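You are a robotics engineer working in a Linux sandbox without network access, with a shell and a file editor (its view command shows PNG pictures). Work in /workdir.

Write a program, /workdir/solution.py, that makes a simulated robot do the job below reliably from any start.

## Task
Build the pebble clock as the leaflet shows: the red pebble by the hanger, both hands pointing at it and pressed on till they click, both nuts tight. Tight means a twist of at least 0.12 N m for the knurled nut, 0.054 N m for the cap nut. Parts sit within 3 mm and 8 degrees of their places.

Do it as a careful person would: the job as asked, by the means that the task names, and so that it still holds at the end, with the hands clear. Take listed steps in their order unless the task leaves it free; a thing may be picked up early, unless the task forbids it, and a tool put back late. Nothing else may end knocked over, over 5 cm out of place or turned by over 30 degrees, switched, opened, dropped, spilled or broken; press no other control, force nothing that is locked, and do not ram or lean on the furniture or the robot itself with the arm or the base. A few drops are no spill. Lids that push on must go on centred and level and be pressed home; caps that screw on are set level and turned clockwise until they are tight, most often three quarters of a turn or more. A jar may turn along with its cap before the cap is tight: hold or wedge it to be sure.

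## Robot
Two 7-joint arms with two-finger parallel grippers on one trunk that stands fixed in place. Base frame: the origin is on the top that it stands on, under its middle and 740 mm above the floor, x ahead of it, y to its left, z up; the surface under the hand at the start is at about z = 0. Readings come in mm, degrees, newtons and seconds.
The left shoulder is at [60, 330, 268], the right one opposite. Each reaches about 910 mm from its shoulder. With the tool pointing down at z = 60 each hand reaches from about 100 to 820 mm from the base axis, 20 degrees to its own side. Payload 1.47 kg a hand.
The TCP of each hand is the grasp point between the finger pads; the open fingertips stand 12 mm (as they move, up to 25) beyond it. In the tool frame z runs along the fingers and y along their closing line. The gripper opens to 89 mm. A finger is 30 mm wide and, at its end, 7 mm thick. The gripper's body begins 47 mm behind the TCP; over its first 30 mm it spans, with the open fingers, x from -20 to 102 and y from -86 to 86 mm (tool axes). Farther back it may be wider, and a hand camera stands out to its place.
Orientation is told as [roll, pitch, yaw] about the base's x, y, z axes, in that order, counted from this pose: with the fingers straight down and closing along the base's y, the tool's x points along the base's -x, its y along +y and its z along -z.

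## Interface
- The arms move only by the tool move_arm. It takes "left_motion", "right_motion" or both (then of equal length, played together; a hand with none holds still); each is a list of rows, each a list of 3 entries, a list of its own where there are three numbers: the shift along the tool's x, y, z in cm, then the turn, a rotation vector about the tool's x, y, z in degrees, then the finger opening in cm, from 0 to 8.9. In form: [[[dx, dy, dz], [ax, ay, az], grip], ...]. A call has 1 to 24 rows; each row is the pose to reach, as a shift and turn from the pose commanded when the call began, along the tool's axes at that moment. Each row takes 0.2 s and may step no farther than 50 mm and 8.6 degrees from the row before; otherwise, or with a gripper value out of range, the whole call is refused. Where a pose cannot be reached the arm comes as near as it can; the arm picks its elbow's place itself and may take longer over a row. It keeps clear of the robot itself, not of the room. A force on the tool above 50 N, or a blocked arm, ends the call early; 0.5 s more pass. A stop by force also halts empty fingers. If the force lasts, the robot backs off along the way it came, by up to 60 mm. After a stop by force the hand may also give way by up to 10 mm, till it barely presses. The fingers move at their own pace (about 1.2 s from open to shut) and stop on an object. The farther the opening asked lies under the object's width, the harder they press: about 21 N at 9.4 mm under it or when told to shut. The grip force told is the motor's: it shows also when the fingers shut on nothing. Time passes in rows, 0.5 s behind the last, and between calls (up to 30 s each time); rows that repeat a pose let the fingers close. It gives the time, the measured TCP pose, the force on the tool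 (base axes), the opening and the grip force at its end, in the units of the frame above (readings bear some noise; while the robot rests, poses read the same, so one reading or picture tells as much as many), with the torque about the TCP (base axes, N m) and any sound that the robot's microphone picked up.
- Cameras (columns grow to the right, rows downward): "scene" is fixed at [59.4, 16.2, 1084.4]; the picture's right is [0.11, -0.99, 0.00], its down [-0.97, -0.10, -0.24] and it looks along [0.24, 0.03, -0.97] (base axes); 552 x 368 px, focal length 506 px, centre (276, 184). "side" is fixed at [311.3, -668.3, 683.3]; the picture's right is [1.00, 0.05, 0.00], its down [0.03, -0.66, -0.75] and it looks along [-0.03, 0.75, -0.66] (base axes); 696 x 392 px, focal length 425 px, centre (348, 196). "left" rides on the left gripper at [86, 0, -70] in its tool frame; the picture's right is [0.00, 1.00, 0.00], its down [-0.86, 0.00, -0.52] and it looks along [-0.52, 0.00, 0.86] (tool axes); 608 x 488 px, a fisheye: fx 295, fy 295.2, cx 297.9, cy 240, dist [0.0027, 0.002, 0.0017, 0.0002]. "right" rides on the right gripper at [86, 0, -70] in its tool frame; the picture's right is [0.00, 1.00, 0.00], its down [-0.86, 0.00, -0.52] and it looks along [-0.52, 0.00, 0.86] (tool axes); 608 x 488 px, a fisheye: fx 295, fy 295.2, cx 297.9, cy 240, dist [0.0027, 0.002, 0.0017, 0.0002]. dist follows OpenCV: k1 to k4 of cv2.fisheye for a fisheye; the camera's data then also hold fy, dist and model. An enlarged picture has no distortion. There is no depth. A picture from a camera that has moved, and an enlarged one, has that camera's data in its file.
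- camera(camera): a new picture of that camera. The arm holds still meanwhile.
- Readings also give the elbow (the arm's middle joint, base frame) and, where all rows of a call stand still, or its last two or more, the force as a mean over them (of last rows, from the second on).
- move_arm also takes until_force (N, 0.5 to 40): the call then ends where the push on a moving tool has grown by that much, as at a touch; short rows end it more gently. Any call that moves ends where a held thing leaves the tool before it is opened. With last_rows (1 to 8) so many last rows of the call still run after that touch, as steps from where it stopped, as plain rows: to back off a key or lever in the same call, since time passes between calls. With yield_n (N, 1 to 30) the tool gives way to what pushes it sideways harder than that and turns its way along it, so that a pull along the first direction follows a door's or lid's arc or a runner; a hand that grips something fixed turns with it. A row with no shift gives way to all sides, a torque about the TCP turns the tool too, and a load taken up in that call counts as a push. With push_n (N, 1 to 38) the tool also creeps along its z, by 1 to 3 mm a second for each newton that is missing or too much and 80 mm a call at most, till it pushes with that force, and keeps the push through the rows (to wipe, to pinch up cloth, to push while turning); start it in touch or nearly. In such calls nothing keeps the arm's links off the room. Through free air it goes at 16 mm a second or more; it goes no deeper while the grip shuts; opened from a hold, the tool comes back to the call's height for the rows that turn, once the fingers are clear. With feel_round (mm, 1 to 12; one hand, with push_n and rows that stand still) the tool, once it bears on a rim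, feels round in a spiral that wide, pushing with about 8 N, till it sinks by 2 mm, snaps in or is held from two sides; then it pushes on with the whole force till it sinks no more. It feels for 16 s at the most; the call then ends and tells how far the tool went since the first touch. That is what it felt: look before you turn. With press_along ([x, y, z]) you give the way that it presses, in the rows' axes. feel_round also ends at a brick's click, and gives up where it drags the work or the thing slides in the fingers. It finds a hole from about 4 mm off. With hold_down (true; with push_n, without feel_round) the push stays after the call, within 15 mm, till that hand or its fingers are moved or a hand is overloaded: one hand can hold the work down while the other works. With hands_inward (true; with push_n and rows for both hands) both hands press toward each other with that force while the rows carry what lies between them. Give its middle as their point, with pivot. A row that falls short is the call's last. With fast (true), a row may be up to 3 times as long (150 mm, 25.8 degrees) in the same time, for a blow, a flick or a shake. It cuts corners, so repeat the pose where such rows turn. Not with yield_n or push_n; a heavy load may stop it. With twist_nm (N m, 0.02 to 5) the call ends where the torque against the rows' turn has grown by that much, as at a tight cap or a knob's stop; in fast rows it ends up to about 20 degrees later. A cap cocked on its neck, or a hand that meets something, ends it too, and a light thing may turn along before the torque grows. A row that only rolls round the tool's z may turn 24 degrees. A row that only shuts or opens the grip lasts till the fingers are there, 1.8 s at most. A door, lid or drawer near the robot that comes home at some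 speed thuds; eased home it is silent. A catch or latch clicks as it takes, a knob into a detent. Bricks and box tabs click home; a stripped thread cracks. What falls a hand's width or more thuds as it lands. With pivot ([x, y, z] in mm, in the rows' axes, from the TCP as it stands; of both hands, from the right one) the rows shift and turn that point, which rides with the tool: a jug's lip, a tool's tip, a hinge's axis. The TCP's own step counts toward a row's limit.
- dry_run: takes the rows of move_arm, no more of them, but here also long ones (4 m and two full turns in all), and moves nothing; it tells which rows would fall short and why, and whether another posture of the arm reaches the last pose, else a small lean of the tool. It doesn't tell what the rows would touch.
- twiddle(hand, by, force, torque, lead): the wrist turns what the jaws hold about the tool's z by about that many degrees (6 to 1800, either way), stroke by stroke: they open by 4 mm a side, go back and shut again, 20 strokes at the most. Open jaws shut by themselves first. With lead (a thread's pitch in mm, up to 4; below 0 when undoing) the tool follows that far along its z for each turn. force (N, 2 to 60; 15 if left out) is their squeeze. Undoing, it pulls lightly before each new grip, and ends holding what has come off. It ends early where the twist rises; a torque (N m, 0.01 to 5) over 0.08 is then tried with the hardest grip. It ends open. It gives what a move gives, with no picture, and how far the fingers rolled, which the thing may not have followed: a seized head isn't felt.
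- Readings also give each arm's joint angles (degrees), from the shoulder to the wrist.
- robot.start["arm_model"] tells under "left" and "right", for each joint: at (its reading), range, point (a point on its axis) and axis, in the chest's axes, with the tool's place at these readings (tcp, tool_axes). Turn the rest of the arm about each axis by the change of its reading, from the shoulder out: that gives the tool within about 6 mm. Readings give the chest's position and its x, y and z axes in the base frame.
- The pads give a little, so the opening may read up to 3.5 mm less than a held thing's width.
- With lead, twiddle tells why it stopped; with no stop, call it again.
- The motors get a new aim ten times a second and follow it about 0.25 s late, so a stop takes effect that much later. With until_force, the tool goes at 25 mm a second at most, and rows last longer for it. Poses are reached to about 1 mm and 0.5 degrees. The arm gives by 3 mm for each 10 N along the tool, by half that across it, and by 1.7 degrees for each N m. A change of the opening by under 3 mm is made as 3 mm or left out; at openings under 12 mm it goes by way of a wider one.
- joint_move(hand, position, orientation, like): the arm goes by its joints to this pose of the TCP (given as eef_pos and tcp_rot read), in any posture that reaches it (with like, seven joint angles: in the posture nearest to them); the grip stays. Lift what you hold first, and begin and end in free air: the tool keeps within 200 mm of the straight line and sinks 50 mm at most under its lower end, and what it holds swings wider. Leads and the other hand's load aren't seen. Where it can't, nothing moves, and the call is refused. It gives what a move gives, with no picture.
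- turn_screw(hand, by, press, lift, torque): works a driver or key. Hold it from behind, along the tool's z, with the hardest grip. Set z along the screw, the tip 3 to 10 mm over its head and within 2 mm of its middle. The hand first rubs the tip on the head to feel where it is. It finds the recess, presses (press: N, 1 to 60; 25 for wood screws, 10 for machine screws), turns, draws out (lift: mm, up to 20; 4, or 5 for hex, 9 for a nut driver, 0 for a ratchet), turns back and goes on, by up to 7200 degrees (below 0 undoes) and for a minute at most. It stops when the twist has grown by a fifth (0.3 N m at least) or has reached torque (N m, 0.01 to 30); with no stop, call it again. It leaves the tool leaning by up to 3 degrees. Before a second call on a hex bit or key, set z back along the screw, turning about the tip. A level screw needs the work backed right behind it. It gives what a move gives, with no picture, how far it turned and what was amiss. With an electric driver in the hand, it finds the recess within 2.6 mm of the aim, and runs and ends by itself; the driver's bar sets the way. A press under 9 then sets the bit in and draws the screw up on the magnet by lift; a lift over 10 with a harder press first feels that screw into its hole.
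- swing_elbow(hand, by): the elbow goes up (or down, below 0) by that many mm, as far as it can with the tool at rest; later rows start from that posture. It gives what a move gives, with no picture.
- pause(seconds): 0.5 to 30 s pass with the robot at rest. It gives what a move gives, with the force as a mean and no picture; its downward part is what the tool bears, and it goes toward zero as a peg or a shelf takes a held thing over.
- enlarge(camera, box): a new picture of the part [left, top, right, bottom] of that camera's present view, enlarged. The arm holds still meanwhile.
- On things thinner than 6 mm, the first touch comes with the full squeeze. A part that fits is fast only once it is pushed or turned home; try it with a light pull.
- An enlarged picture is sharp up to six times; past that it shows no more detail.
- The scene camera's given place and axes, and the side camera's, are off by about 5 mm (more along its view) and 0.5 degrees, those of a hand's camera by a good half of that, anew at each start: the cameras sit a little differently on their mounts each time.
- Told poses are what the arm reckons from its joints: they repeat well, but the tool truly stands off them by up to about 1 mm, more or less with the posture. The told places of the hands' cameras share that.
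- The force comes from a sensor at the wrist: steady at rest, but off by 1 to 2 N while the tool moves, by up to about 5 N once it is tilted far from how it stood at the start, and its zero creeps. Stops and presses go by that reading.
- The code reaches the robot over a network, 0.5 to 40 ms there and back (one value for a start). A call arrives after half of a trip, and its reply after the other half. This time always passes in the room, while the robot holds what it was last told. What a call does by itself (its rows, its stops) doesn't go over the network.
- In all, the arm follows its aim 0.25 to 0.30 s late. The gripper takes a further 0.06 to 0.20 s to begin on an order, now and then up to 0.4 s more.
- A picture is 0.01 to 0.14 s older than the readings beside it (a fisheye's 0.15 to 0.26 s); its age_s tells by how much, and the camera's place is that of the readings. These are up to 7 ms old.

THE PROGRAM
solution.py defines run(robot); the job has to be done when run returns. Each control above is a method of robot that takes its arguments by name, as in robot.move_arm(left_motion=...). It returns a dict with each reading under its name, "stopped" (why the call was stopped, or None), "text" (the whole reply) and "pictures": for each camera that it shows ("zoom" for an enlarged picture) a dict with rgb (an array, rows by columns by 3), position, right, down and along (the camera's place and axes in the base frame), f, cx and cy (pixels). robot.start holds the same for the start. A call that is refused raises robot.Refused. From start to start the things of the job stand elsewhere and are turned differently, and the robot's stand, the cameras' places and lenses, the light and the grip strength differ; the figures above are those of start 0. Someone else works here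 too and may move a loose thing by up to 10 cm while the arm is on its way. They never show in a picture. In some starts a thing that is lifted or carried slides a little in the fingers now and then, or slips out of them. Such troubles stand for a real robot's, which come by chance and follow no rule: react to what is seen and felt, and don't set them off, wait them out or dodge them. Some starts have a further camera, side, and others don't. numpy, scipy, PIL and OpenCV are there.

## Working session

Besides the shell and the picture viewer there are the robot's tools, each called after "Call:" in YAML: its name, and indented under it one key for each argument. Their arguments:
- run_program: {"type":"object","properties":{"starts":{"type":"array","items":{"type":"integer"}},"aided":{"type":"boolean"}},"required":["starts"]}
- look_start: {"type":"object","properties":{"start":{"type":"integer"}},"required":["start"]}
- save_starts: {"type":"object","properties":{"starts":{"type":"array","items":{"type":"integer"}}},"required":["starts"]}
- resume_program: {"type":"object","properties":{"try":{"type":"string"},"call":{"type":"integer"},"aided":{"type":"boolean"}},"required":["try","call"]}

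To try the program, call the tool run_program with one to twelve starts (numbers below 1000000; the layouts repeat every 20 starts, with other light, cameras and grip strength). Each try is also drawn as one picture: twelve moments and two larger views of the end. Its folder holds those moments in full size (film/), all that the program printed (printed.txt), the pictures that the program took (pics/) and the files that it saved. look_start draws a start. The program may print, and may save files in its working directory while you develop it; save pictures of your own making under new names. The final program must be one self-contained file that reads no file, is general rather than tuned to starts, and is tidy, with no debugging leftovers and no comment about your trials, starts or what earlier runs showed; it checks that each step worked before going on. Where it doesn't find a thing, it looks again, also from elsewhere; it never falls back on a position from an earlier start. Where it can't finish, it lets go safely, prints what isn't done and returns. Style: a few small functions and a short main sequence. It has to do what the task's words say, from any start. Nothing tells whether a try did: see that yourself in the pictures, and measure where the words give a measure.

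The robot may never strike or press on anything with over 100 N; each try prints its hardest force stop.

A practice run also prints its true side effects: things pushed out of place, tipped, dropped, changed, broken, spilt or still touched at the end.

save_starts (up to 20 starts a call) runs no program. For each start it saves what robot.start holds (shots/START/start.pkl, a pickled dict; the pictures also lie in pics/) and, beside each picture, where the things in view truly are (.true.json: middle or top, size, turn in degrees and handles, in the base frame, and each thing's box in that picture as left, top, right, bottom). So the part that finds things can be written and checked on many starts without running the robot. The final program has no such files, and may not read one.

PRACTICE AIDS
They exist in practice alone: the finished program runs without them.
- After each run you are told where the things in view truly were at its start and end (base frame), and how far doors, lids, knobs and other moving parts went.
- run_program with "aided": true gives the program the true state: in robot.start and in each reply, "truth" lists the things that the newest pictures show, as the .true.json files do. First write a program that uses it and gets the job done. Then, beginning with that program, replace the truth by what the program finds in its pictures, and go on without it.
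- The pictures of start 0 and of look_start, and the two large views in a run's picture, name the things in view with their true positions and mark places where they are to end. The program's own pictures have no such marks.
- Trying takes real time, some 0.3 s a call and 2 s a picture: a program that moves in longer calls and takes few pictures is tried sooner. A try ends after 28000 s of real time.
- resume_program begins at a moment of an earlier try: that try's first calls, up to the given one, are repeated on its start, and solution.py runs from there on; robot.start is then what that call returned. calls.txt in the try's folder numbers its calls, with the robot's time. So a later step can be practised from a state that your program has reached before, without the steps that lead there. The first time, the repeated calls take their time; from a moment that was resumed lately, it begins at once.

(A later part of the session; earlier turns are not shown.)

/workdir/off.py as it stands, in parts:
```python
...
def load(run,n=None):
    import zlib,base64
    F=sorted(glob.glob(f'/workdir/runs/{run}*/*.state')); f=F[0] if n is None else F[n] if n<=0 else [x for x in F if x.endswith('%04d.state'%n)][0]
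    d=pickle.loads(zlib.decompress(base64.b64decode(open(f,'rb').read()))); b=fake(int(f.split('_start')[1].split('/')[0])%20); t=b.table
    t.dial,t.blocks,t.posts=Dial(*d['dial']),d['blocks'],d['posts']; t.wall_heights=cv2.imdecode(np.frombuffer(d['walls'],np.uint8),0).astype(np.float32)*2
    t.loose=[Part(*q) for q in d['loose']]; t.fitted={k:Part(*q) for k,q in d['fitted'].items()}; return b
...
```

```bash
cd /workdir; cat off.py t66.py t67.py t68.py t69.py t63.py fn.sh mk.sh; cat dev.py
```

```text
import glob,pickle,time,sys
exec(''.join(open(f).read() for f in sorted(glob.glob('/workdir/src/[a-g]_*.py'))))
from tr import truth
from mont import mont
class FA:
    def __init__(s): s.mount=np.zeros(6); s.bias=np.zeros(3); s.white=np.full(3,200.)
    def pose(s): return s._p
    def gap(s): return s._g
def old(f,arm,gap=88.8):
    d=pickle.load(open(f,'rb')); arm._p=d['pose']; arm._g=gap; A=d['A']
    return View(dict(rgb=d['rgb'],f=d['f'],cx=d['c'][0],cy=d['c'][1],position=d['p'],right=A[:,0],down=A[:,1],along=A[:,2]),arm)
def white(views,dial):
    for a in set(v.arm for v in views): whiten(a,dial,views)
def fake(s):
    r=SimpleNamespace(start=pickle.load(open(f'shots/{s}/start.pkl','rb')),Refused=KeyError); return Builder(r)
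def undump(f):
    D,more=pickle.load(open(f,'rb')); V=[]
    for d in D:
        v=View.__new__(View); a=FA(); a.white=d['white']; v.arm=a; v.rgb=(d['rgb'] if d['rgb'].ndim==3 else cv2.imdecode(d['rgb'],1)).astype(np.float32); v.shape=v.rgb.shape[:2]; v.f=d['f']; v.centre=d['c']; v.p=d['p']; v.A=d['A']; v.pose=d['pose']; v.gap=d['gap']; v.hid=d['hid']; v.told=(v.p,v.A); v.dial=v.walls=np.ones(v.shape,bool); v.hidden=v.cover([grid(*box)@v.pose[1].T+v.pose[0] for box in gripper_boxes(v.gap)[:7]]); V.append(v)
    return V,more
def draw(v,parts=(),mask=None):
    im=v.rgb[:,:,::-1].astype(np.uint8).copy()
    if mask is not None: cv2.drawContours(im,contours(mask),-1,(0,255,0),1)
    for q in parts:
        cv2.drawContours(im,contours(v.cover(q.pieces())),-1,(0,0,255),1)
    return im

def untab(d):
    t=Table(); t.dial=Dial(*d['dial']); t.blocks=d['blocks']; t.posts=d['posts']; t.loose=[Part(*x) for x in d['parts']]; return t
def load(run,n=None):
    import zlib,base64
    F=sorted(glob.glob(f'/workdir/runs/{run}*/*.state')); f=F[0] if n is None else F[n] if n<=0 else [x for x in F if x.endswith('%04d.state'%n)][0]
    d=pickle.loads(zlib.decompress(base64.b64decode(open(f,'rb').read()))); b=fake(int(f.split('_start')[1].split('/')[0])%20); t=b.table
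    t.dial,t.blocks,t.posts=Dial(*d['dial']),d['blocks'],d['posts']; t.wall_heights=cv2.imdecode(np.frombuffer(d['walls'],np.uint8),0).astype(np.float32)*2
    t.loose=[Part(*q) for q in d['loose']]; t.fitted={k:Part(*q) for k,q in d['fitted'].items()}; return b
_pm=plan_move; COST=[]
def plan_move(*a):
    r=_pm(*a); COST.append(round(float(r[0]),1)); return r
def show(p):
    c=COST[:]; COST.clear()
    if p is None: return print('  none',c)
    h=p.part.within(p.pick,p.grasp.R); b=h.pieces()[p.grasp.piece]; hold=min(min(15-abs(c[0]),TIP-c[2]) for c in [b[abs(b[:,1]-s)<.4].mean(0) for s in (b[:,1].min(),b[:,1].max())])
    q=p.arm.solve(p.place,p.R)
    print('  ',p.part.kind[:6],p.part.p.round(),'t%.0f'%p.part.tilt(),p.arm.name[0],'yaw %.0f lean %.0f off %.1f dep %.1f hold %.1f'%(heading(p.grasp.R[:,1])-90,p.grasp.lean,h.p[0],TIP-h.p[2],hold),'PEG' if p.grasp.piece else 'seat' if p.seat else 'rest',p.place.round(),'t%.0f'%h.moved(p.place,p.R).tilt(),c,q.round() if p.grasp.piece else '')
def plan(b,part):
    seats=[s for st in STEPS for s in st if s[0]==part.kind and s not in b.table.fitted]; t=time.time()
    p=plan_part(b.arms,b.table,part,seats,b.noise); show(p)
    if p and p.grasp.piece:
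        held=part.within(p.pick,p.grasp.R); sol=[grid(*box)@p.R.T+p.place for box in gripper_boxes(6)]; b.table.take(part)
        show(plan_part([p.arm.other],b.table,held.moved(p.place,p.R),seats,b.noise,sol)); b.table.loose.append(part)
    return p

def first_survey(run):
    import json,zlib,base64
    d=glob.glob(f'/workdir/runs/{run}')[0]; st=pickle.loads(zlib.decompress(base64.b64decode(open(sorted(glob.glob(d+'/*.state'))[0],'rb').read())))
    arms=[FA(),FA()]
    for a,x in zip(arms,st['arms']): a.mount,a.bias,a.white=x[:3]
    V=[]
    for k,z in enumerate(sorted(glob.glob(d+'/pics/*_zoom.json'),key=lambda s:int(s.split('/')[-1].split('_')[0]))[:8]):
        c=json.load(open(z)); c['rgb']=cv2.imread(z[:-4]+'png')[:,:,::-1]; a=arms[k//4]
        A=np.array([c['right'],c['down'],c['along']]).T
        # the tool pose is only roughly known from the picture: hide the lower rim
        a.solids=lambda:[]; v=View(c,a); v.hidden[-36:]=True; V.append(v)
    return V,Dial(*st['dial']),arms
from t63 import *
import re
def chroma(rgb,white):
    r,g,b=np.moveaxis(np.log(rgb/white+.03),-1,0); return np.stack([r-b,g-(r+b)/2,(r+g+b)/3],-1)
if __name__=='__main__':
  seen=set(); out=[]
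  for d in sorted(glob.glob('runs/0[456][0-9]_start*'))[::-1]:
    s=int(d.split('start')[1])
    if s in seen or not glob.glob(d+'/00[5-9][0-9]_survey.jpg') or not glob.glob(d+'/*.state'): continue
    try: V,dial,arms=first_survey(d[5:])
    except Exception as e: continue
    seen.add(s); pts=dial.at(grid(range(-95,96,2),range(-95,96,2),[FACE])); pts=pts[(dist(pts[:,None],dial.holes()).min(1)>7)&(dist(pts[:,:2],dial.p[:2])>12)]
    C=np.vstack([chroma(lookup(v.rgb,v.px(pts))[v.shows(pts)&~lookup(v.hidden,v.px(pts))&(lookup(v.cover(dial.solids()),v.px(pts))==0)],v.arm.white) for v in V])
    o=np.argsort(C[:,2]); n=len(o); lo=np.median(C[o[int(.01*n):int(.04*n)]],0); hi=np.median(C[o[int(.9*n):]],0)
    out.append((round(lo[0],2),s,d[5:8],lo.round(2),hi.round(2)))
  for o in sorted(out,key=lambda o:o[0])[:16]: print(*o[1:])
  print(len(out))
from t66 import *
def all_views(run,upto):
    d=glob.glob(f'/workdir/runs/{run}')[0]; st=pickle.loads(zlib.decompress(base64.b64decode(open(sorted(glob.glob(d+'/*.state'))[0],'rb').read())))
    calls=[l.split() for l in open(d+'/calls.txt')]; k=sum(1 for c in calls if c[-1]=='enlarge' and int(c[0])<=upto)
    for z in sorted(glob.glob(d+'/pics/*_zoom.json'),key=lambda s:int(s.split('/')[-1].split('_')[0]))[:k]:
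        c=json.load(open(z)); yield z,c,st
def samples(run):
    b=load(run,0); t=b.table; n0=int(sorted(glob.glob(f'runs/{run}/*.state'))[0][-10:-6]); S={k:[] for k in ('face','wood','mat','grey','black')}
    V=first_survey(run)[0]
    for f in sorted(glob.glob(f'runs/{run}/*_loc.pk'))[:14]: V+=undump(f)[0]
    P=[q for q in t.loose if q.p[2]>15 or 'black' in q.kind]
    H=t.heights(); free=cv2.dilate(H,disc(41))==0
    for v in V:
        C=chroma(v.rgb,v.arm.white); hid=morph(v.hidden|v.cover(t.clutter(t.parts())+STAND),cv2.MORPH_DILATE,9); uv=np.indices(v.shape[::-1]).T
        body=morph(v.cover([t.dial.body()]+t.blocks),cv2.MORPH_DILATE,9)
        holes=morph(v.cover([circle(5,0)+h for h in t.dial.holes()]),cv2.MORPH_DILATE,5)
        g=v.on(uv,0)
        M=dict(face=v.cover([t.dial.at(grid((-96,96),(-96,96),[FACE]))])&~hid&~holes, wood=lookup(free,cells(g))&~hid&~body&(g[...,0]>130)&(g[...,0]<480)&(abs(g[...,1])<440),
               mat=v.cover(t.blocks)&~hid&~v.cover([t.dial.body()]))
        for k in ('grey','black'): M[k]=v.cover([q.p+(q.pieces()[0]-q.p)*.7 for q in P if k in q.kind and v.shows(q.p)])&~v.hidden&~v.cover([t.dial.body()])
        for k in S: S[k].append(C[M[k]][::7])
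    return {k:np.vstack(x) for k,x in S.items()}
if __name__=='__main__':
    ims=[]
    for run in ('060_start84','051_start110','060_start87'):
        S=samples(run)
        for ax in (2,1):
            im=np.zeros((300,420,3),np.float32)
            for k,col in (('mat',(1,.3,0)),('wood',(0,.6,1)),('face',(1,1,1)),('grey',(0,1,0)),('black',(1,0,1))):
                C=S[k]; h=np.histogram2d(-C[:,ax],C[:,0],(300,420),((-.5,2.5) if ax==2 else (-.075,.075),(-.9,.5)))[0]; h=cv2.GaussianBlur(h,(0,0),1); im+=np.clip(np.log1p(h/h.max()*200)/5.3,0,1)[...,None]*col
            im=np.uint8(im.clip(0,1)*255)
            for w in np.arange(-.8,.5,.2): cv2.line(im,(int((w+.9)*300),0),(int((w+.9)*300),300),(90,90,90) if abs(w)>.01 else (0,0,200))
            for l in ((0,.5,1,1.5,2) if ax==2 else (.5,1,1.5)): cv2.line(im,(0,int((l+.5)*100)),(420,int((l+.5)*100)),(90,90,90))
            ims.append(im)
    mont(ims[::2]+ims[1::2],'/tmp/m.png',3,1)
from t66 import *
import os
def labelled(run):
    b=load(run,0); t=b.table; V=first_survey(run)[0]; out=[]
    for f in sorted(glob.glob(f'runs/{run}/*_loc.pk'))[:10]: V+=undump(f)[0][:3]
    P=[q for q in t.loose if q.p[2]>15 or 'black' in q.kind]; free=cv2.dilate(t.heights(),disc(41))==0
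    for v in V:
        hid=morph(v.hidden|v.cover(t.clutter(t.parts())+STAND),cv2.MORPH_DILATE,9); uv=np.indices(v.shape[::-1]).T
        body=morph(v.cover([t.dial.body()]+t.blocks),cv2.MORPH_DILATE,9); holes=morph(v.cover([circle(5,0)+h for h in t.dial.holes()]),cv2.MORPH_DILATE,5); g=v.on(uv,0)
        M=dict(face=v.cover([t.dial.at(grid((-97,97),(-97,97),[FACE]))])&~hid&~holes, wood=lookup(free,cells(g))&~hid&~body&(g[...,0]>130)&(g[...,0]<480)&(abs(g[...,1])<440))
        for k in ('grey','black'): M[k]=v.cover([q.p+(q.pieces()[0]-q.p)*.8 for q in P if k in q.kind and v.shows(q.p) and (q.p[2]>25 or k=='black')])&~v.hidden&~v.cover([t.dial.body()])
        C=chroma(v.rgb,v.arm.white); C[...,1]=cv2.GaussianBlur(np.clip(C[...,1],-.04,.04),(0,0),2)
        out.append({k:C[m][::5] for k,m in M.items()})
    return {k:np.vstack([o[k] for o in out]) for k in out[0]}
if __name__=='__main__':
    D={}
    for run in ('060_start84','051_start110','046_start79','045_start39','055_start99','045_start47','051_start122','060_start87','053_start82','051_start142','046_start76','060_start83'):
        try: D[run]=labelled(run)
        except Exception as e: print(run,repr(e)); continue
    pickle.dump(D,open('/tmp/D.pk','wb'))
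import pickle,numpy as np
D=pickle.load(open('/tmp/D.pk','rb'))
for run,S in D.items():
    F=S['face']; o=np.argsort(F[:,2]); n=len(o); lo=F[F[:,2]<min(-.2,np.percentile(F[:,2],5))]; W=S['wood']; wl=W[W[:,2]<np.percentile(W[:,2],10)]; G=S['grey']; B=S['black']
    P=lambda a,q:np.percentile(a,q).round(3).tolist() if len(a) else None
    print(run[4:],'face-shade w',P(lo[:,0],[5,50]),'t',P(lo[:,1],[5,50]),'l',P(lo[:,2],[5,50]),'| wood-shade w',P(wl[:,0],[5]),'t',P(wl[:,1],[5]),'l',P(wl[:,2],[5,50]))
    G1=G[G[:,2]>-.7]
    print('      grey light share %.2f'%(len(G1)/max(len(G),1)),'w',P(G1[:,0],[50,90]),'t',P(G1[:,1],[50,90]),'l',P(G[:,2],[50,90]),'| black l',P(B[:,2],[50,90]),'y',P((B[:,0]+4*B[:,1])[B[:,2]>-1.3],[50,90]))
from off import *
import json,zlib,base64,sys
def survey_views(run,n):
    d=glob.glob(f'/workdir/runs/{run}')[0]; st=pickle.loads(zlib.decompress(base64.b64decode(open(sorted(glob.glob(d+'/*.state'))[0],'rb').read())))
    arms=[FA(),FA()]
    for a,x in zip(arms,st['arms']): a.mount,a.bias,a.white=x[:3]
    calls=[l.split() for l in open(d+'/calls.txt')]; k=sum(1 for c in calls if c[-1]=='enlarge' and int(c[0])<=n)
    Z=sorted(glob.glob(d+'/pics/*_zoom.json'),key=lambda s:int(s.split('/')[-1].split('_')[0]))[:k][-8:]
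    V=[]
    for k,z in enumerate(Z):
        c=json.load(open(z)); c['rgb']=cv2.imread(z[:-4]+'png')[:,:,::-1]; a=arms[k//4]
        a.solids=lambda:[]; v=View(c,a); v.hidden[-36:]=True; V.append(v)
    return V
def show_at(V,t,p,colour):
    out=[]
    for v in V:
        if not v.shows(p): continue
        t.mark_pale(v); u,w=np.int32(v.px(p)); h=30
        pad=lambda im:cv2.resize(cv2.copyMakeBorder(im,h,h,h,h,0)[w:w+2*h,u:u+2*h],None,fx=3,fy=3,interpolation=0)
        m=v.colour(colour,strict=True); scale=v.f/v.p[2]
        m2=morph(morph(m,cv2.MORPH_OPEN,2.5*scale),cv2.MORPH_CLOSE,3*scale)
        out.append(np.vstack([pad(v.rgb[...,::-1].astype(np.uint8)),pad(np.dstack([m*255,m2*255,v.walls*120]).astype(np.uint8))]))
    return out
if __name__=='__main__':
    rows=[]
    for run,n,p,col in (('058_start72',512,[502,387,5],'brass'),('058_start72',540,[502,387,5],'brass'),('058_start60',411,[550,347,5],'dark'),('058_start60',456,[550,347,5],'dark')):
        V=survey_views(run,n); b=load(run,-1); t=b.table; t.map(V); rows+=show_at(V,t,np.array(p,float),col)
        print(run,n,[(c,q.round()) for c,q in t.strays(V) if dist(q,p)<60],lookup(t.wall_heights,cells(np.array(p))))
    mont(rows,'/tmp/m.png',7,1)
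f () 
{ 
    grep -m${5:-1} -B$3 -A$4 "$2" runs/${RUN:-042}_start$1/log.txt | grep -v "^--\|state" | sed -E "s/^ *[0-9]+ +[0-9]+ +//; s/'until_force'/uf/; s/'push_n'/pn/; s/'feel_round'/fr/; s/, / /g; s/-0\.0/0/g; s/\.0([] ,)])/\1/g" | cut -c1-${W:-200};
    echo
}
pl () { for r in runs/$1_start*; do echo ${r#runs/} $(grep "PLAN\|Looking" $r/log.txt | sed -E 's/.*PLAN none.*/NONE/; s/.*PLAN (...).*\] t([0-9]+) h.*-> (None)?.*/\1\2\3/; s/Looking.*/!/; s/None/R/' | tr '\n' ' ' | cut -c1-260); done; }
#!/bin/bash
# mk.sh -> clean solution.py;  mk.sh dev [opts] [RUNPREFIX NNNN] -> with harness (and a saved state)
cd /workdir
cat src/[a-g]_*.py > solution.py
if [ "$1" = dev ]; then printf '\nVERBOSE=False; ONLY=None; SKIP_GREY=False; DUMP=False; STATE=None\n%s\n' "$2" >> solution.py
  if [ -n "$3" ]; then printf 'N0=%d; STATE="%s"\n' $((10#$4)) "$(cat runs/$3*/$(printf %04d $((10#$4))).state)" >> solution.py; fi
  cat dev.py >> solution.py; fi
python3 -c "import runpy; runpy.run_path('solution.py')" && wc -l solution.py


# ======================= development harness
import re, zlib, base64, time, traceback, contextlib, pickle
_T0=time.time(); _S=dict(truth={},n=0,clock=0)
def _f(x,k=1): return np.round(np.asarray(x,float),k).tolist()
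def _log(*a): print('%4d %5d'%(time.time()-_T0,_S['clock']),*a,flush=True)
def _part(q): return None if q is None else '%s %s t%.0f h%.0f'%(q.kind[:6],_f(q.p),q.tilt(),heading(q.R[:,0] if q.tilt()<5 or 'hand' in q.kind else q.R[:,2]))
def _true(q):
    T=_S.get('now') or []
    if q is None or not T: return ''
    c=q.p+q.R@({'hour hand':[15.4,0,0],'minute hand':[23.4,0,0]}.get(q.kind,[0,0,0]) if 'pebble' not in q.kind else [0,0,(SHAPES[q.kind][0][:,2].max()-19)/2])
    t=min(T,key=lambda t:dist(t['centre'],c))
    return '| true d%s t%s y%s'%(_f(c-t['centre']),t['tilt'],t['yaw']) if dist(t['centre'],c)<25 else '| true none'
def _wrap(owner,name,after=None,before=None):
    old=owner[name] if isinstance(owner,dict) else getattr(owner,name)
    def new(*a,**k):
        t=time.time()
        if before: before(*a,**k)
        r=old(*a,**k); _S['dt']=time.time()-t
        if after: after(r,*a,**k)
        return r
    if isinstance(owner,dict): owner[name]=new
    else: setattr(owner,name,new)
def _held(r,arm):
    p,R=arm.pose(); k=_S.get('kind','')
    T=[t for t in r.get('truth') or [] if k and 'pebble' not in k and k.split()[0] in t['name']]
    return '[z%s t%s y%s]'%(T[0]['centre'][2],T[0]['tilt'],T[0]['yaw']) if T else ''
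def _call(r,arm,control,**k):
    _S['n']+=1; _S['clock']=r.get('clock',_S['clock'])
    if r.get('truth'): _S['now']=r['truth']
    if control=='enlarge': return
    if control=='pause': return
    if control=='joint_move' and abs(arm.read('joint angles')-k['like']).max()<25 and not r['stopped'] and not VERBOSE and 'leant' not in r['text']: return
    if abs(arm.read('joint angles')[2])>80 or control=='joint_move': _log('   q #%d'%_S['n'],control,arm.name[0],_f(arm.read('joint angles'),0),_f(arm.pose()[0],0))
    o={a:(round(b,2) if isinstance(b,float) else b) for a,b in k.items() if 'motion' not in a and a not in('press_along','hand','position','orientation','force','torque','lead')}
    ex=[re.sub(r'stops so far.*|stopped in row (\d+) \(\w+ hand\):',lambda m:'STOP'+m[1] if m[1] else '',l.replace('the force on the tool changed by as much as was asked','touch').split('; the comm')[0].replace('tool went since the first touch',''))[:70] for l in r['text'].split('\n') if not l.startswith(('left_','right_','chest','clock','left joints','right joints'))]
    rows=k.get(arm.name+'_motion',[])
    if o or ex or VERBOSE or (rows and rows[-1][2]!=_S.get('g') and len(rows)==1):
        _log('   #%d'%_S['n'],arm.name[0],len(rows),o,_f(arm.pose()[0]),_f(arm.read('tcp_rot'),0),'F',_f(arm.read('ft_force')),'g%.1f/%.0f'%(arm.gap(),arm.read('grip_force')),_held(r,arm),*ex)
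    if rows: _S['g']=rows[-1][2]
def _look(v,arm,point,radius): _S.setdefault('views',[]).append(v); _S['views']=_S['views'][-8:]; v.n=_S['n']; v.pose,v.gap=arm.pose(),arm.gap()
def _outline(r,view,colour,near,reach): view.mask,view.hid,view.planes=view.colour(colour),view.hidden,r
def _save(tag,views,parts):
    ims=[]
    for v in views:
        im=v.rgb[:,:,::-1].astype(np.uint8).copy()
        if hasattr(v,'hid'):
            im[v.hid]=im[v.hid]*.75+(40,0,0); cv2.drawContours(im,contours(v.mask&~v.hid),-1,(0,255,0),1)
        for q,c in zip(parts,((0,0,255),(255,255,0))):
            if q is not None:
                cv2.drawContours(im,contours(v.cover(q.pieces())),-1,c,1)
        ims.append(cv2.resize(im,(608,608)))
    if ims: cv2.imwrite('%04d_%s.jpg'%(_S['n'],tag.replace(' ','_')),np.hstack(ims),[1,85])
def _dump(tag,views,**more):
    D=[dict(rgb=cv2.imencode('.png',v.rgb.round().astype(np.uint8))[1],f=v.f,c=v.centre,p=v.p,A=v.A,pose=v.pose,gap=v.gap,white=v.arm.white,hid=getattr(v,'hid',None)) for v in views]
    pickle.dump((D,more),open('%04d_%s.pk'%(_S['n'],tag.replace(' ','_')),'wb'))
def _tab(t): return dict(dial=(*t.dial.p[:2],t.dial.yaw,t.dial.p[2]),blocks=t.blocks,posts=t.posts,parts=[(q.kind,q.p,q.R) for q in t.parts()])
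def _pre_locate(s,colour,near): _S['views']=[]; _S['scores']=[]; _S['kinds']=s.table.lacking(colour)
def _locate(r,s,colour,near):
    _log('locate',colour,_f(near,0),len(_S['views']),_S['views'] and _S['views'][0].arm.name[0],_S['scores'][-3:],'->',_part(r),_true(r),'%.0fs'%_S['dt']); _save('loc',_S['views'],[r])
    if DUMP or r is None or len(_S['views'])>3 or (r.tilt()>1): _dump('loc',_S['views'],colour=colour,near=near,truth=_S.get('now'),table=_tab(s.table),kinds=_S['kinds'])
def _inspect(r,s,arm,part,axes,give,*a,**k):
    v=_S['views'][-1]; q,sc=_S.pop('follow',(None,0))
    _log(' inspect #%d'%_S['n'],_part(part),'n',len(v.planes),'sc %.2f'%sc,'fill %.2f'%_S.pop('fill',-1),'OK' if r else 'NO',q and ('d',_f((q.p-part.p)@axes),_f(rotvec(q.R@part.R.T)@axes,0)),_true(q or part)); _save('ins',[v],[q,part])
    if r is None or DUMP: _dump('ins',[v],part=(part.kind,part.p,part.R),axes=axes,give=give,truth=_S.get('now'),table=_tab(s.table))
def _hold(h,piece):
    b=h.pieces()[piece]; return min(min(15-abs(c[0]),TIP-c[2]) for c in [b[abs(b[:,1]-s)<.4].mean(0) for s in (b[:,1].min(),b[:,1].max())])
def _plan(p,arms,table,part,seats,noise,others=()):
    if p is None: return _log('PLAN none',_part(part),_S.pop('costs',0))
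    h=part.within(p.pick,p.grasp.R); _S['kind']=part.kind
    _log('PLAN',_part(part),p.arm.name[0],'yaw %.0f lean %.0f roll %.0f'%(heading(p.grasp.R[:,1])-90,p.grasp.lean,np.degrees(np.arcsin(p.grasp.R[2,1]))),'off %.1f depth %.1f w %.1f'%(h.p[0],TIP-h.p[2],p.grasp.width),'hold %.1f'%_hold(h,p.grasp.piece),'->',p.seat and _f(p.seat[1:],0),_f(p.place,0),'yaw %.0f tip %.0f'%(heading(p.R[:,1])-90,angle(p.R[:,2],-UP)),'t%.0f short %.1f'%(h.moved(p.place,p.R).tilt(),p.short),'cost',_S.pop('costs',0),'%.1fs'%_S['dt'])
def _dial(r,s,arm=None):
    d=s.table.dial; T=[t for t in _S.get('now') or [] if 'dial' in t['name']]
    _log(' dial',_f(d.p),'%.1f'%d.yaw,T and ('true',_f(np.array(T[0]['centre'])-14.5*spin(T[0]['yaw']+90)[:,0])[:2],T[0]['yaw']+90))
_G=globals()
_wrap(Arm,'route',lambda r,arm,p,R,*a:(r is None or dist(r[0],r[1]).max()>1) and _log('   route',arm.name[0],_f(arm.pose()[0],0),_f(p,0),r and _f(r[1],0)))
_wrap(Arm,'swing',None,lambda arm,p,R,joints,splits=3:splits<3 and _log('   half',splits,arm.name[0],_f(arm.read('joint angles'),0),_f(joints,0),_f(p,0)))
_ls=least_squares
def least_squares(f,x,**k):
    r=_ls(f,x,**k)
    if len(x)==10: _log(' resid %.2f %.2f'%(np.median(abs(r.fun)),np.percentile(abs(r.fun),90)))
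    return r
_wrap(Arm,'call',_call); _wrap(Arm,'look',_look); _wrap(_G,'outline',_outline); _wrap(Scout,'locate',_locate,_pre_locate); _wrap(Scout,'inspect',_inspect)
_wrap(_G,'recognise',lambda r,kind,*a:_S['scores'].append((kind[:3],round(float(r[1]),2),round(float(r[2]),2))))
_wrap(_G,'follow',lambda r,*a:_S.update(follow=r)); _wrap(_G,'filled',lambda r,*a:_S.update(fill=r)); _wrap(_G,'plan_part',_plan)
_wrap(_G,'plan_move',lambda r,*a:_S.setdefault('costs',[]).append(round(float(r[0]),1)))
_wrap(Scout,'sight_dial',_dial,lambda s,arm:None); _wrap(Scout,'calibrate',lambda r,s,arm:(_log('cal',arm.name,_f(arm.mount,2),_f(arm.bias[2],2)),_dial(r,s)))
_wrap(Table,'strays',lambda r,t,views:(_log('strays',len(r),'loose',len(t.loose),'fitted',len(t.fitted)),_save('survey',views,[]),DUMP and _dump('survey',views,table=_tab(t),walls=cv2.imencode('.png',(t.wall_heights/2).astype(np.uint8))[1])))
_wrap(Table,'fit',lambda r,t,part,seat:_log('FITTED',_part(part),len(t.fitted)))
_wrap(_G,'refine_dial',lambda r,d,views,*a,**k:r is None and (_save('nodial',views,[]),_dump('nodial',views,dial=(*d.p[:2],d.yaw,d.p[2]))))
def _state(b):
    t=b.table; P=lambda q:(q.kind,q.p,q.R)
    d=dict(arms=[(a.mount,a.bias,a.white,a.opening,a.parked) for a in b.arms],dial=(*t.dial.p[:2],t.dial.yaw,t.dial.p[2]),blocks=t.blocks,posts=t.posts,
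           walls=cv2.imencode('.png',np.ceil(t.wall_heights/2).clip(0,255).astype(np.uint8))[1].tobytes(),loose=[P(q) for q in t.loose],fitted={k:P(q) for k,q in t.fitted.items()})
    open('%04d.state'%_S['n'],'wb').write(base64.b64encode(zlib.compress(pickle.dumps(d)))); _log('state',_S['n'])
_wrap(Builder,'advance',None,_state)
def _restore(b,shift):
    d=pickle.loads(zlib.decompress(base64.b64decode(STATE))); t=b.table; Scout.survey=_survey; b.calibrated=True
    for a,x in zip(b.arms,d['arms']): a.mount,a.bias,a.white,a.opening,a.parked=x
    t.dial,t.blocks,t.posts=Dial(*d['dial']),d['blocks'],d['posts']; t.wall_heights=cv2.imdecode(np.frombuffer(d['walls'],np.uint8),0).astype(np.float32)*2
    t.loose=[Part(*q) for q in d['loose'] if q[0]!=globals().get('FORGET')]; t.fitted={k:Part(*q) for k,q in d['fitted'].items()}
_survey=Scout.survey
if STATE: Scout.survey=_restore; _S['n']=N0
false=False; MODEL={"left": {"at": [55.75, -46.75, -31.26, 127.56, -22.36, 94.25, -148.51], "range": [[-175.0, 175.0], [-116.0, 118.0], [-175.0, 175.0], [-3.0, 181.0], [-175.0, 175.0], [-95.0, 178.0], [-175.0, 175.0]], "point": [[60.0, 330.0, 0.0], [60.0, 330.0, 0.0], [-60.1, 506.4, 200.8], [-20.3, 496.3, 233.5], [281.9, 346.4, 331.0], [281.9, 346.4, 331.0], [347.0, 306.8, 234.1]], "axis": [[0.0, 0.0, -1.0], [0.8266, 0.5628, 0.0], [0.4099, -0.602, -0.6852], [0.5065, 0.775, -0.378], [-0.8512, 0.5193, -0.0758], [0.5207, 0.8537, 0.0015], [-0.0023, -0.0004, 1.0]], "slides": [false, false, false, false, false, false, false], "tcp": [347.4, 306.9, 84.3], "tool_axes": [[-1.0, -0.0019, -0.0023], [-0.0019, 1.0, 0.0004], [0.0023, 0.0004, -1.0]]}, "right": {"at": [9.88, 23.09, 29.1, 82.55, -11.18, 77.3, -140.46], "range": [[-175.0, 175.0], [-116.0, 118.0], [-175.0, 175.0], [-3.0, 181.0], [-175.0,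 175.0], [-95.0, 178.0], [-175.0, 175.0]], "point": [[60.0, -330.0, 0.0], [60.0, -330.0, 0.0], [173.2, -310.3, 269.6], [210.4, -277.9, 251.6], [490.7, -66.4, 250.2], [490.7, -66.4, 250.2], [549.2, -18.0, 153.2]], "axis": [[0.0, 0.0, 1.0], [-0.1716, 0.9852, 0.0], [0.3863, 0.0673, 0.9199], [-0.5907, 0.784, 0.1907], [0.7525, 0.6206, -0.2204], [-0.6359, 0.7717, 0.0017], [-0.0015, 0.0009, -1.0]], "slides": [false, false, false, false, false, false, false], "tcp": [549.0, -17.8, 3.4], "tool_axes": [[-1.0, 0.0008, 0.0015], [0.0008, 1.0, 0.0009], [-0.0015, 0.0009, -1.0]]}}
_wrap(Builder,'gauge',lambda r,*a:_log(' gauge',_f(r)))
_run=run
def run(robot):
    if 'left' not in robot.start['pictures']:
        for c in ('left','right'): robot.start['pictures'][c]=robot.camera(camera=c)['pictures'][c]
        _S['n']+=2
        robot.start.setdefault('arm_model',MODEL)
    if ONLY:
        keep=[[s for s in step if ONLY(s)] for step in STEPS]
        Table.open_seats=lambda t:next(filter(None,([s for s in st if s not in t.fitted] for st in keep)),[])
    if SKIP_GREY:
        g=Scout.gather; Scout.gather=lambda s,strays:g(s,[x for x in strays if x[0]!='dark' or all(dist(x[1][:2],q.mean(0)[:2])>100 for q in s.table.blocks if np.ptp(q[:,0])<200 and q.mean(0)[1]>150)])
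    with open('log.txt','w') as f, contextlib.redirect_stdout(f):
        try: _run(robot)
        except Exception: traceback.print_exc(file=f)
        _log('end')
    L=open('log.txt').read().split('\n')
    print('\n'.join(['%s x%d'%(l[:110].replace('Looking again: ',''),L.count(l)) for l in dict.fromkeys(L) if l.startswith(('Looking','Not done','The clock','Traceback','While'))]+L[-2:]))
_adv=Builder.advance
def _advance(b):
    _S['adv']=_S.get('adv',0)+1
    if _S['adv']>globals().get('STOP',999): raise KeyboardInterrupt
    return _adv(b)
Builder.advance=_advance
_run0=_run
def _run(robot):
    try: _run0(robot)
    except KeyboardInterrupt: pass

_seating=Builder.seating
def _inject(b,plan):
    p,R=_seating(b,plan)
    if globals().get('INJECT') and 'hand' in plan.part.kind:
        a=np.random.default_rng(_S['n']).choice([0,0,-7,7,-12,12,20,-20]); hub=plan.held.moved(p,R); _log(' inject',a)
        p,R=hub.p+spin(a)@(p-hub.p),spin(a)@R; plan.held=hub.within(p,R)
    return p,R
Builder.seating=_inject
_lift=Builder.lift
def _drop(b,plan):
    _lift(b,plan); k=plan.part.kind
    if k in globals().get('DROP',()) and not _S.get('dropped'+k):
        _S['dropped'+k]=True; arm=plan.arm; g=np.random.default_rng(_S['n']+int(1000*b.table.dial.p[0])); p,R=arm.pose()
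        q=p+(b.table.dial.p-p)*[1,1,0]*g.uniform(0,1)+UP*15+g.normal(0,10,3)*[1,1,0]
        arm.move((p+UP*15,R),(q,R@rot([0,-g.choice([0,25,50]),0])),rest=1); _log('DROP',k,_f(q,0)); arm.grip(40); arm.call('pause',seconds=2)
        raise Trouble('dropped on purpose')
Builder.lift=_drop
```

```bash
cd /workdir; . ./fn.sh; grep -n "STOP" runs/060_start87/log.txt | grep -v touch | cut -c1-260 | head; tail -3 runs/060_start87/printed.txt; ls /tmp/D.pk
```

```text
370:1694  1881    #1066 r 9 {} [226.9, -49.9, 128.0] [-1.0, -71.0, -114.0] F [-0.8, -0.8, 0.7] g14.0/24 [z92.0 t43 y-42.0]  STOP9 the force on the tool passed its limit at 56 N (the readings are
435:1843  2070    #1179 r 5 {'push_n': 8, 'feel_round': 2.5} [279.8, -20.8, 82.3] [-0.0, -1.0, -122.0] F [0.0, -1.1, 1.8] g14.0/24 [z58.0 t1 y-9.0] the right : [0.3, -2.0, 0.2]  STOP5 it sank and bears again, or is held from two sides
The clock is built. x1
2182  2493 end

/tmp/D.pk
```

```bash
cd /workdir; python3 t69.py
```

```text
start84 face-shade w [-0.147, -0.11] t [-0.006, 0.001] l [-0.778, -0.632] | wood-shade w [0.048] t [0.02] l [-0.942, -0.862]
      grey light share 0.32 w [-0.034, 0.001] t [-0.019, -0.014] l [-0.91, -0.429] | black l [-1.621, -1.138] y [-0.177, 0.035]
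start110 face-shade w [-0.107, -0.059] t [-0.001, 0.008] l [-0.881, -0.684] | wood-shade w [0.085] t [0.024] l [-1.019, -0.844]
      grey light share 0.00 w None t None l None | black l [-1.451, -0.917] y [-0.078, 0.046]
start79 face-shade w [-0.098, -0.04] t [-0.001, 0.006] l [-0.709, -0.53] | wood-shade w [0.088] t [0.015] l [-0.651, -0.534]
      grey light share 0.11 w [-0.203, -0.179] t [-0.02, -0.015] l [-0.837, -0.69] | black l [-1.612, -1.062] y [-0.024, 0.091]
start39 face-shade w [-0.064, -0.029] t [-0.001, 0.007] l [-0.713, -0.434] | wood-shade w [0.094] t [0.019] l [-0.71, -0.597]
      grey light share 0.44 w [-0.177, -0.134] t [-0.02, -0.011] l [-0.75, -0.468] | black l [-1.648, -1.074] y [-0.077, 0.063]
start99 face-shade w [-0.061, -0.027] t [-0.009, -0.0] l [-0.567, -0.399] | wood-shade w [0.108] t [0.017] l [-0.868, -0.624]
      grey light share 0.00 w None t None l None | black l [-1.411, -0.893] y [-0.07, 0.03]
start47 face-shade w [-0.053, 0.022] t [-0.004, 0.012] l [-0.729, -0.521] | wood-shade w [0.088] t [0.016] l [-0.97, -0.759]
      grey light share 0.54 w [-0.097, -0.051] t [-0.019, -0.012] l [-0.681, -0.421] | black l [-1.563, -1.089] y [-0.076, -0.021]
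start122 face-shade w [-0.049, -0.007] t [-0.006, 0.004] l [-0.381, -0.276] | wood-shade w [0.128] t [0.019] l [-0.655, -0.441]
      grey light share 0.00 w None t None l None | black l [-1.319, -0.867] y [-0.116, -0.065]
start87 face-shade w [0.152, 0.776] t [-0.04, -0.04] l [-1.798, -1.338] | wood-shade w [-0.01] t [-0.021] l [-1.955, -0.772]
      grey light share 0.44 w [-0.126, -0.091] t [-0.027, -0.02] l [-0.73, -0.546] | black l [-1.034, -0.319] y [0.338, 0.379]
start82 face-shade w [-0.02, 0.027] t [-0.005, 0.009] l [-0.614, -0.398] | wood-shade w [0.173] t [0.021] l [-0.716, -0.438]
      grey light share 0.00 w None t None l None | black l [-1.357, -0.905] y [-0.068, -0.029]
start142 face-shade w [-0.016, 0.001] t [-0.008, 0.002] l [-0.563, -0.343] | wood-shade w [0.176] t [0.024] l [-0.617, -0.458]
      grey light share 0.00 w None t None l None | black l [-1.363, -0.921] y [-0.086, -0.04]
start76 face-shade w [-0.027, 0.002] t [-0.006, 0.005] l [-0.634, -0.335] | wood-shade w [0.172] t [0.022] l [-0.787, -0.581]
      grey light share 0.43 w [-0.142, -0.119] t [-0.025, -0.018] l [-0.745, -0.486] | black l [-1.503, -1.043] y [-0.052, 0.097]
start83 face-shade w [-0.011, 0.007] t [-0.011, -0.002] l [-0.414, -0.257] | wood-shade w [-0.087] t [-0.04] l [-1.583, -0.786]
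      grey light share 0.66 w [-0.092, -0.063] t [-0.025, -0.016] l [-0.623, -0.49] | black l [-1.367, -0.921] y [-0.041, 0.021]
```

```bash
cd /workdir; sed -n 358,378p runs/060_start87/log.txt | cut -c1-330; ls runs/060_start87 | grep "^10[4-7]"
```

```text
1670  1855    #1052 r 5 {'push_n': 12} [278.1, -20.8, 74.1] [1.0, -29.0, -122.0] F [-2.1, -1.0, 10.4] g14.0/22 [z47.0 t0 y-8.0] heard: snap
1671  1856    #1053 r 5 {'push_n': 1} [278.1, -20.9, 74.1] [1.0, -28.0, -122.0] F [0.1, 2.3, 0.3] g14.0/22 [z48.0 t0 y-8.0]
1672  1857    #1054 r 1 {} [278.0, -21.9, 73.8] [1.0, -28.0, -122.0] F [0.5, -0.4, 0.7] g23.9/0 [z48.0 t0 y-8.0]
1673  1859  dial [278.5, -21.2, 0.0] 80.4 ('true', [278.5, -20.3], 80.0)
1674  1859  inspect #1057 hour h [278.5, -21.2, 47.5] t0 h80 n 96 sc 0.91 fill 0.96 OK ('d', [0.1, -0.2, 0.4], [1.0, -0.0, 1.0]) | true d[-0.1, -1.2, 0.1] t0 y-8.0
1674  1859 FITTED hour h [278.6, -21.4, 47.9] t1 h82 14
1675  1859 state 1057
1683  1859 PLAN minute [44.4, -204.6, 4.7] t0 h42 r yaw -116 lean -28 roll -0 off 12.5 depth 2.0 w 14.9 hold 2.0 -> [0.0, 0.0] [279.0, -22.0, 83.0] yaw -77 tip 28 t0 short 0.0 cost [81.1, 43.3] 8.1s
1687  1869  inspect #1061 minute [44.4, -204.6, 4.7] t0 h42 n 169 sc 0.86 fill 0.98 OK ('d', [-0.3, -0.5, -0.3], [1.0, -1.0, 0.0]) | true d[-0.6, -1.5, -0.3] t0 y-48.0
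1689  1873    #1063 r 3 {'until_force': 4} [44.1, -204.9, 31.4] [0.0, -28.0, -116.0] F [0.4, -0.4, 0.5] g23.9/0 [z5.0 t0 y-48.0]
1690  1875    #1064 r 1 {} [44.1, -205.0, 31.4] [-0.0, -28.0, -116.0] F [0.3, -0.4, 0.9] g14.0/24 [z5.0 t0 y-48.0]
1692  1878    #1065 r 3 {'until_force': 6} [44.1, -205.5, 105.0] [-0.0, -28.0, -116.0] F [0.4, -0.6, 0.3] g14.0/25 [z78.0 t0 y-48.0]
1694  1881    #1066 r 9 {} [226.9, -49.9, 128.0] [-1.0, -71.0, -114.0] F [-0.8, -0.8, 0.7] g14.0/24 [z92.0 t43 y-42.0]  STOP9 the force on the tool passed its limit at 56 N (the readings are
1694  1881 DROP minute hand [236.0, -45.0, 120.0]
1696  1882    #1067 r 1 {} [226.3, -49.3, 128.0] [-2.0, -72.0, -114.0] F [0.2, -0.1, 1.5] g40.0/0 [z39.0 t0 y-49.0] 
Looking again: dropped on purpose
1702  1887    #1069 r 5 {} [226.5, -49.7, 259.5] [-2.0, -72.0, -114.0] F [0.0, -0.3, -0.1] g40.0/0 [z39.0 t0 y-49.0] 
1705  1893    #1072 l 3 {} [260.0, 559.8, 300.2] [-0.0, 0.0, -90.0] F [-0.7, -1.0, 0.5] g88.9/0 [z39.0 t0 y-49.0] 
1720  1917    #1087 r 3 {} [260.0, -559.9, 299.8] [0.0, 0.0, -180.0] F [0.5, -0.7, 0.9] g88.9/0 [z39.0 t0 y-49.0] 
1734  1931 strays 10 loose 1 fitted 14
1745  1947 locate red [247.0, -39.0, 43.0] 3 r [('red', 0.0, 0.23), ('min', 0.79, 0.77)] -> minute [214.0, -69.5, 38.7] t0 h41 | true d[0.6, -1.1, -0.3] t0 y-49.0 11s
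1050_ins.jpg
1057.state
1057_ins.jpg
1061_ins.jpg
```

```bash
cd /workdir; cat > t70.py <<'E'
import pickle,numpy as np
D=pickle.load(open('/tmp/D.pk','rb'))
def old(C,dial,sh):
    w,t,l=C.T; y=w+4*t
    st=((w<-.065)&(l<-.2)) if dial else y<.07
    st|=(t<-.011)&(w<.15)
    return (w>-.35)&(st|((w<.1)&(l<-.7)))
def mk(k,o,m):
  def new(C,dial,sh):
    w,t,l=C.T; y=w+4*t
    st=((w<min(-.065,sh-m))&(l<-.2)) if dial else y<.07
    st|=(t<-.011)&(w<.15)
    return (w>-.35)&(st|((w<.1)&(l<-.7-k*np.maximum(t+o,0))))
  return new
for run,S in D.items():
    if run[-2:] in('87','83'): continue
    F=S['face']; o=np.argsort(F[:,2]); n=len(o); sh=np.median(F[o[int(.01*n):int(.04*n)],0])
    print(run[9:].ljust(4),'%5.2f'%sh,end='')
    for f in (old,mk(20,.008,.04),mk(15,.011,.04),mk(25,.011,.05)):
        r=lambda k,d:('%4.1f'%(100*f(S[k],d,sh).mean()) if k in('face','wood') else '%3.0f'%(100*f(S[k],d,sh).mean())) if len(S[k]) else '  -'
        print(' |',r('face',1),r('wood',0),r('grey',1),r('grey',0),r('black',1),r('black',0),end='')
    print()
E
python3 t70.py
```

```text
84   -0.11 | 25.7 28.3  99 100  93  94 |  7.3  0.1  99 100  93  94 |  7.3  0.1  99 100  93  94 |  4.8  0.1  99 100  93  94
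110  -0.06 | 58.8  2.3   -   -  98  99 | 25.9  0.0   -   -  98  99 | 25.9  0.0   -   -  98  99 | 14.2  0.0   -   -  98  99
79   -0.04 |  8.5  0.0 100 100  95  95 |  2.8  0.0 100 100  95  95 |  2.8  0.0 100 100  94  95 |  1.3  0.0 100 100  94  95
39   -0.03 |  0.8  0.1 100 100  98  99 |  0.3  0.0 100 100  97  98 |  0.3  0.0 100 100  97  98 |  0.1  0.0 100 100  96  98
99   -0.01 |  0.4  0.1   -   -  96  99 |  0.4  0.1   -   -  95  99 |  0.4  0.1   -   -  94  99 |  0.4  0.1   -   -  94  99
47    0.02 |  2.1  1.2  99 100 100 100 |  1.9  0.5  99 100 100 100 |  1.8  0.5  99 100 100 100 |  1.8  0.5  99 100  99 100
122  -0.00 |  0.1  0.2   -   -  97 100 |  0.0  0.2   -   -  97 100 |  0.0  0.2   -   -  97 100 |  0.0  0.2   -   -  95 100
82    0.03 |  0.1  0.2   -   -  99  99 |  0.1  0.2   -   -  99  99 |  0.1  0.2   -   -  98  99 |  0.1  0.2   -   -  98  99
142  -0.00 |  0.1  0.2   -   -  99 100 |  0.1  0.2   -   -  98 100 |  0.1  0.2   -   -  98 100 |  0.1  0.2   -   -  98 100
76    0.00 |  2.4  0.1 100 100  84  84 |  2.3  0.1 100 100  82  83 |  2.3  0.1 100 100  82  83 |  2.3  0.1 100 100  80  82
```

```bash
cd /workdir; cat > t70.py <<'E'
import pickle,numpy as np
D=pickle.load(open('/tmp/D.pk','rb'))
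def mk(k,o,m):
  def new(C,dial,sh):
    w,t,l=C.T; y=w+4*t
    st=((w<m(sh))&(l<-.2)) if dial else y<.07
    st|=(t<-.011)&(w<.15)
    return (w>-.35)&(st|((w<.1)&(l<-.7-k*np.maximum(t+o,0))))
  return new
for run,S in D.items():
    if run[-2:] in('87',): continue
    F=S['face']; sh=np.percentile(F[:,0],2)
    print(run[9:].ljust(4),'%5.2f'%sh,end='')
    for f in (mk(0,0,lambda s:-.065),mk(20,.011,lambda s:min(-.065,s-.01)),mk(20,.011,lambda s:-1),mk(25,.011,lambda s:-.16)):
        r=lambda k,d:('%4.1f'%(100*f(S[k],d,sh).mean()) if k in('face','wood') else '%3.0f'%(100*f(S[k],d,sh).mean())) if len(S[k]) else '  -'
        print(' |',r('face',1),r('wood',0),r('grey',1),r('grey',0),r('black',1),r('black',0),end='')
    print()
E
python3 t70.py
```

```text
84   -0.17 | 25.7 28.3  99 100  93  94 |  0.5  0.1  99 100  93  94 |  0.2  0.1  99 100  93  94 |  5.0  0.1  99 100  93  94
110  -0.13 | 58.8  2.3   -   -  98  99 |  0.3  0.0   -   -  98  99 |  0.0  0.0   -   -  98  99 |  0.0  0.0   -   -  98  99
79   -0.09 |  8.5  0.0 100 100  95  95 |  0.6  0.0 100 100  94  95 |  0.0  0.0  96 100  94  95 |  0.0  0.0 100 100  94  95
39   -0.08 |  0.8  0.1 100 100  98  99 |  0.0  0.0 100 100  97  98 |  0.0  0.0  94 100  97  98 |  0.0  0.0  95 100  96  98
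99   -0.06 |  0.4  0.1   -   -  96  99 |  0.3  0.1   -   -  94  99 |  0.2  0.1   -   -  94  99 |  0.1  0.1   -   -  94  99
47   -0.06 |  2.1  1.2  99 100 100 100 |  1.8  0.5  99 100  99 100 |  1.7  0.5  92 100  99 100 |  1.7  0.5  93 100  99 100
122  -0.05 |  0.1  0.2   -   -  97 100 |  0.0  0.2   -   -  96 100 |  0.0  0.2   -   -  95 100 |  0.0  0.2   -   -  94 100
82   -0.03 |  0.1  0.2   -   -  99  99 |  0.1  0.2   -   -  98  99 |  0.1  0.2   -   -  98  99 |  0.1  0.2   -   -  98  99
142  -0.02 |  0.1  0.2   -   -  99 100 |  0.1  0.2   -   -  98 100 |  0.1  0.2   -   -  98 100 |  0.1  0.2   -   -  97 100
76   -0.06 |  2.4  0.1 100 100  84  84 |  2.3  0.1 100 100  81  83 |  2.3  0.1  98 100  81  83 |  2.3  0.1  99 100  80  82
83   -0.02 |  0.2  3.2 100 100  86  87 |  0.2  3.2 100 100  82  87 |  0.2  3.2  97 100  82  87 |  0.2  3.2  98 100  80  87
```

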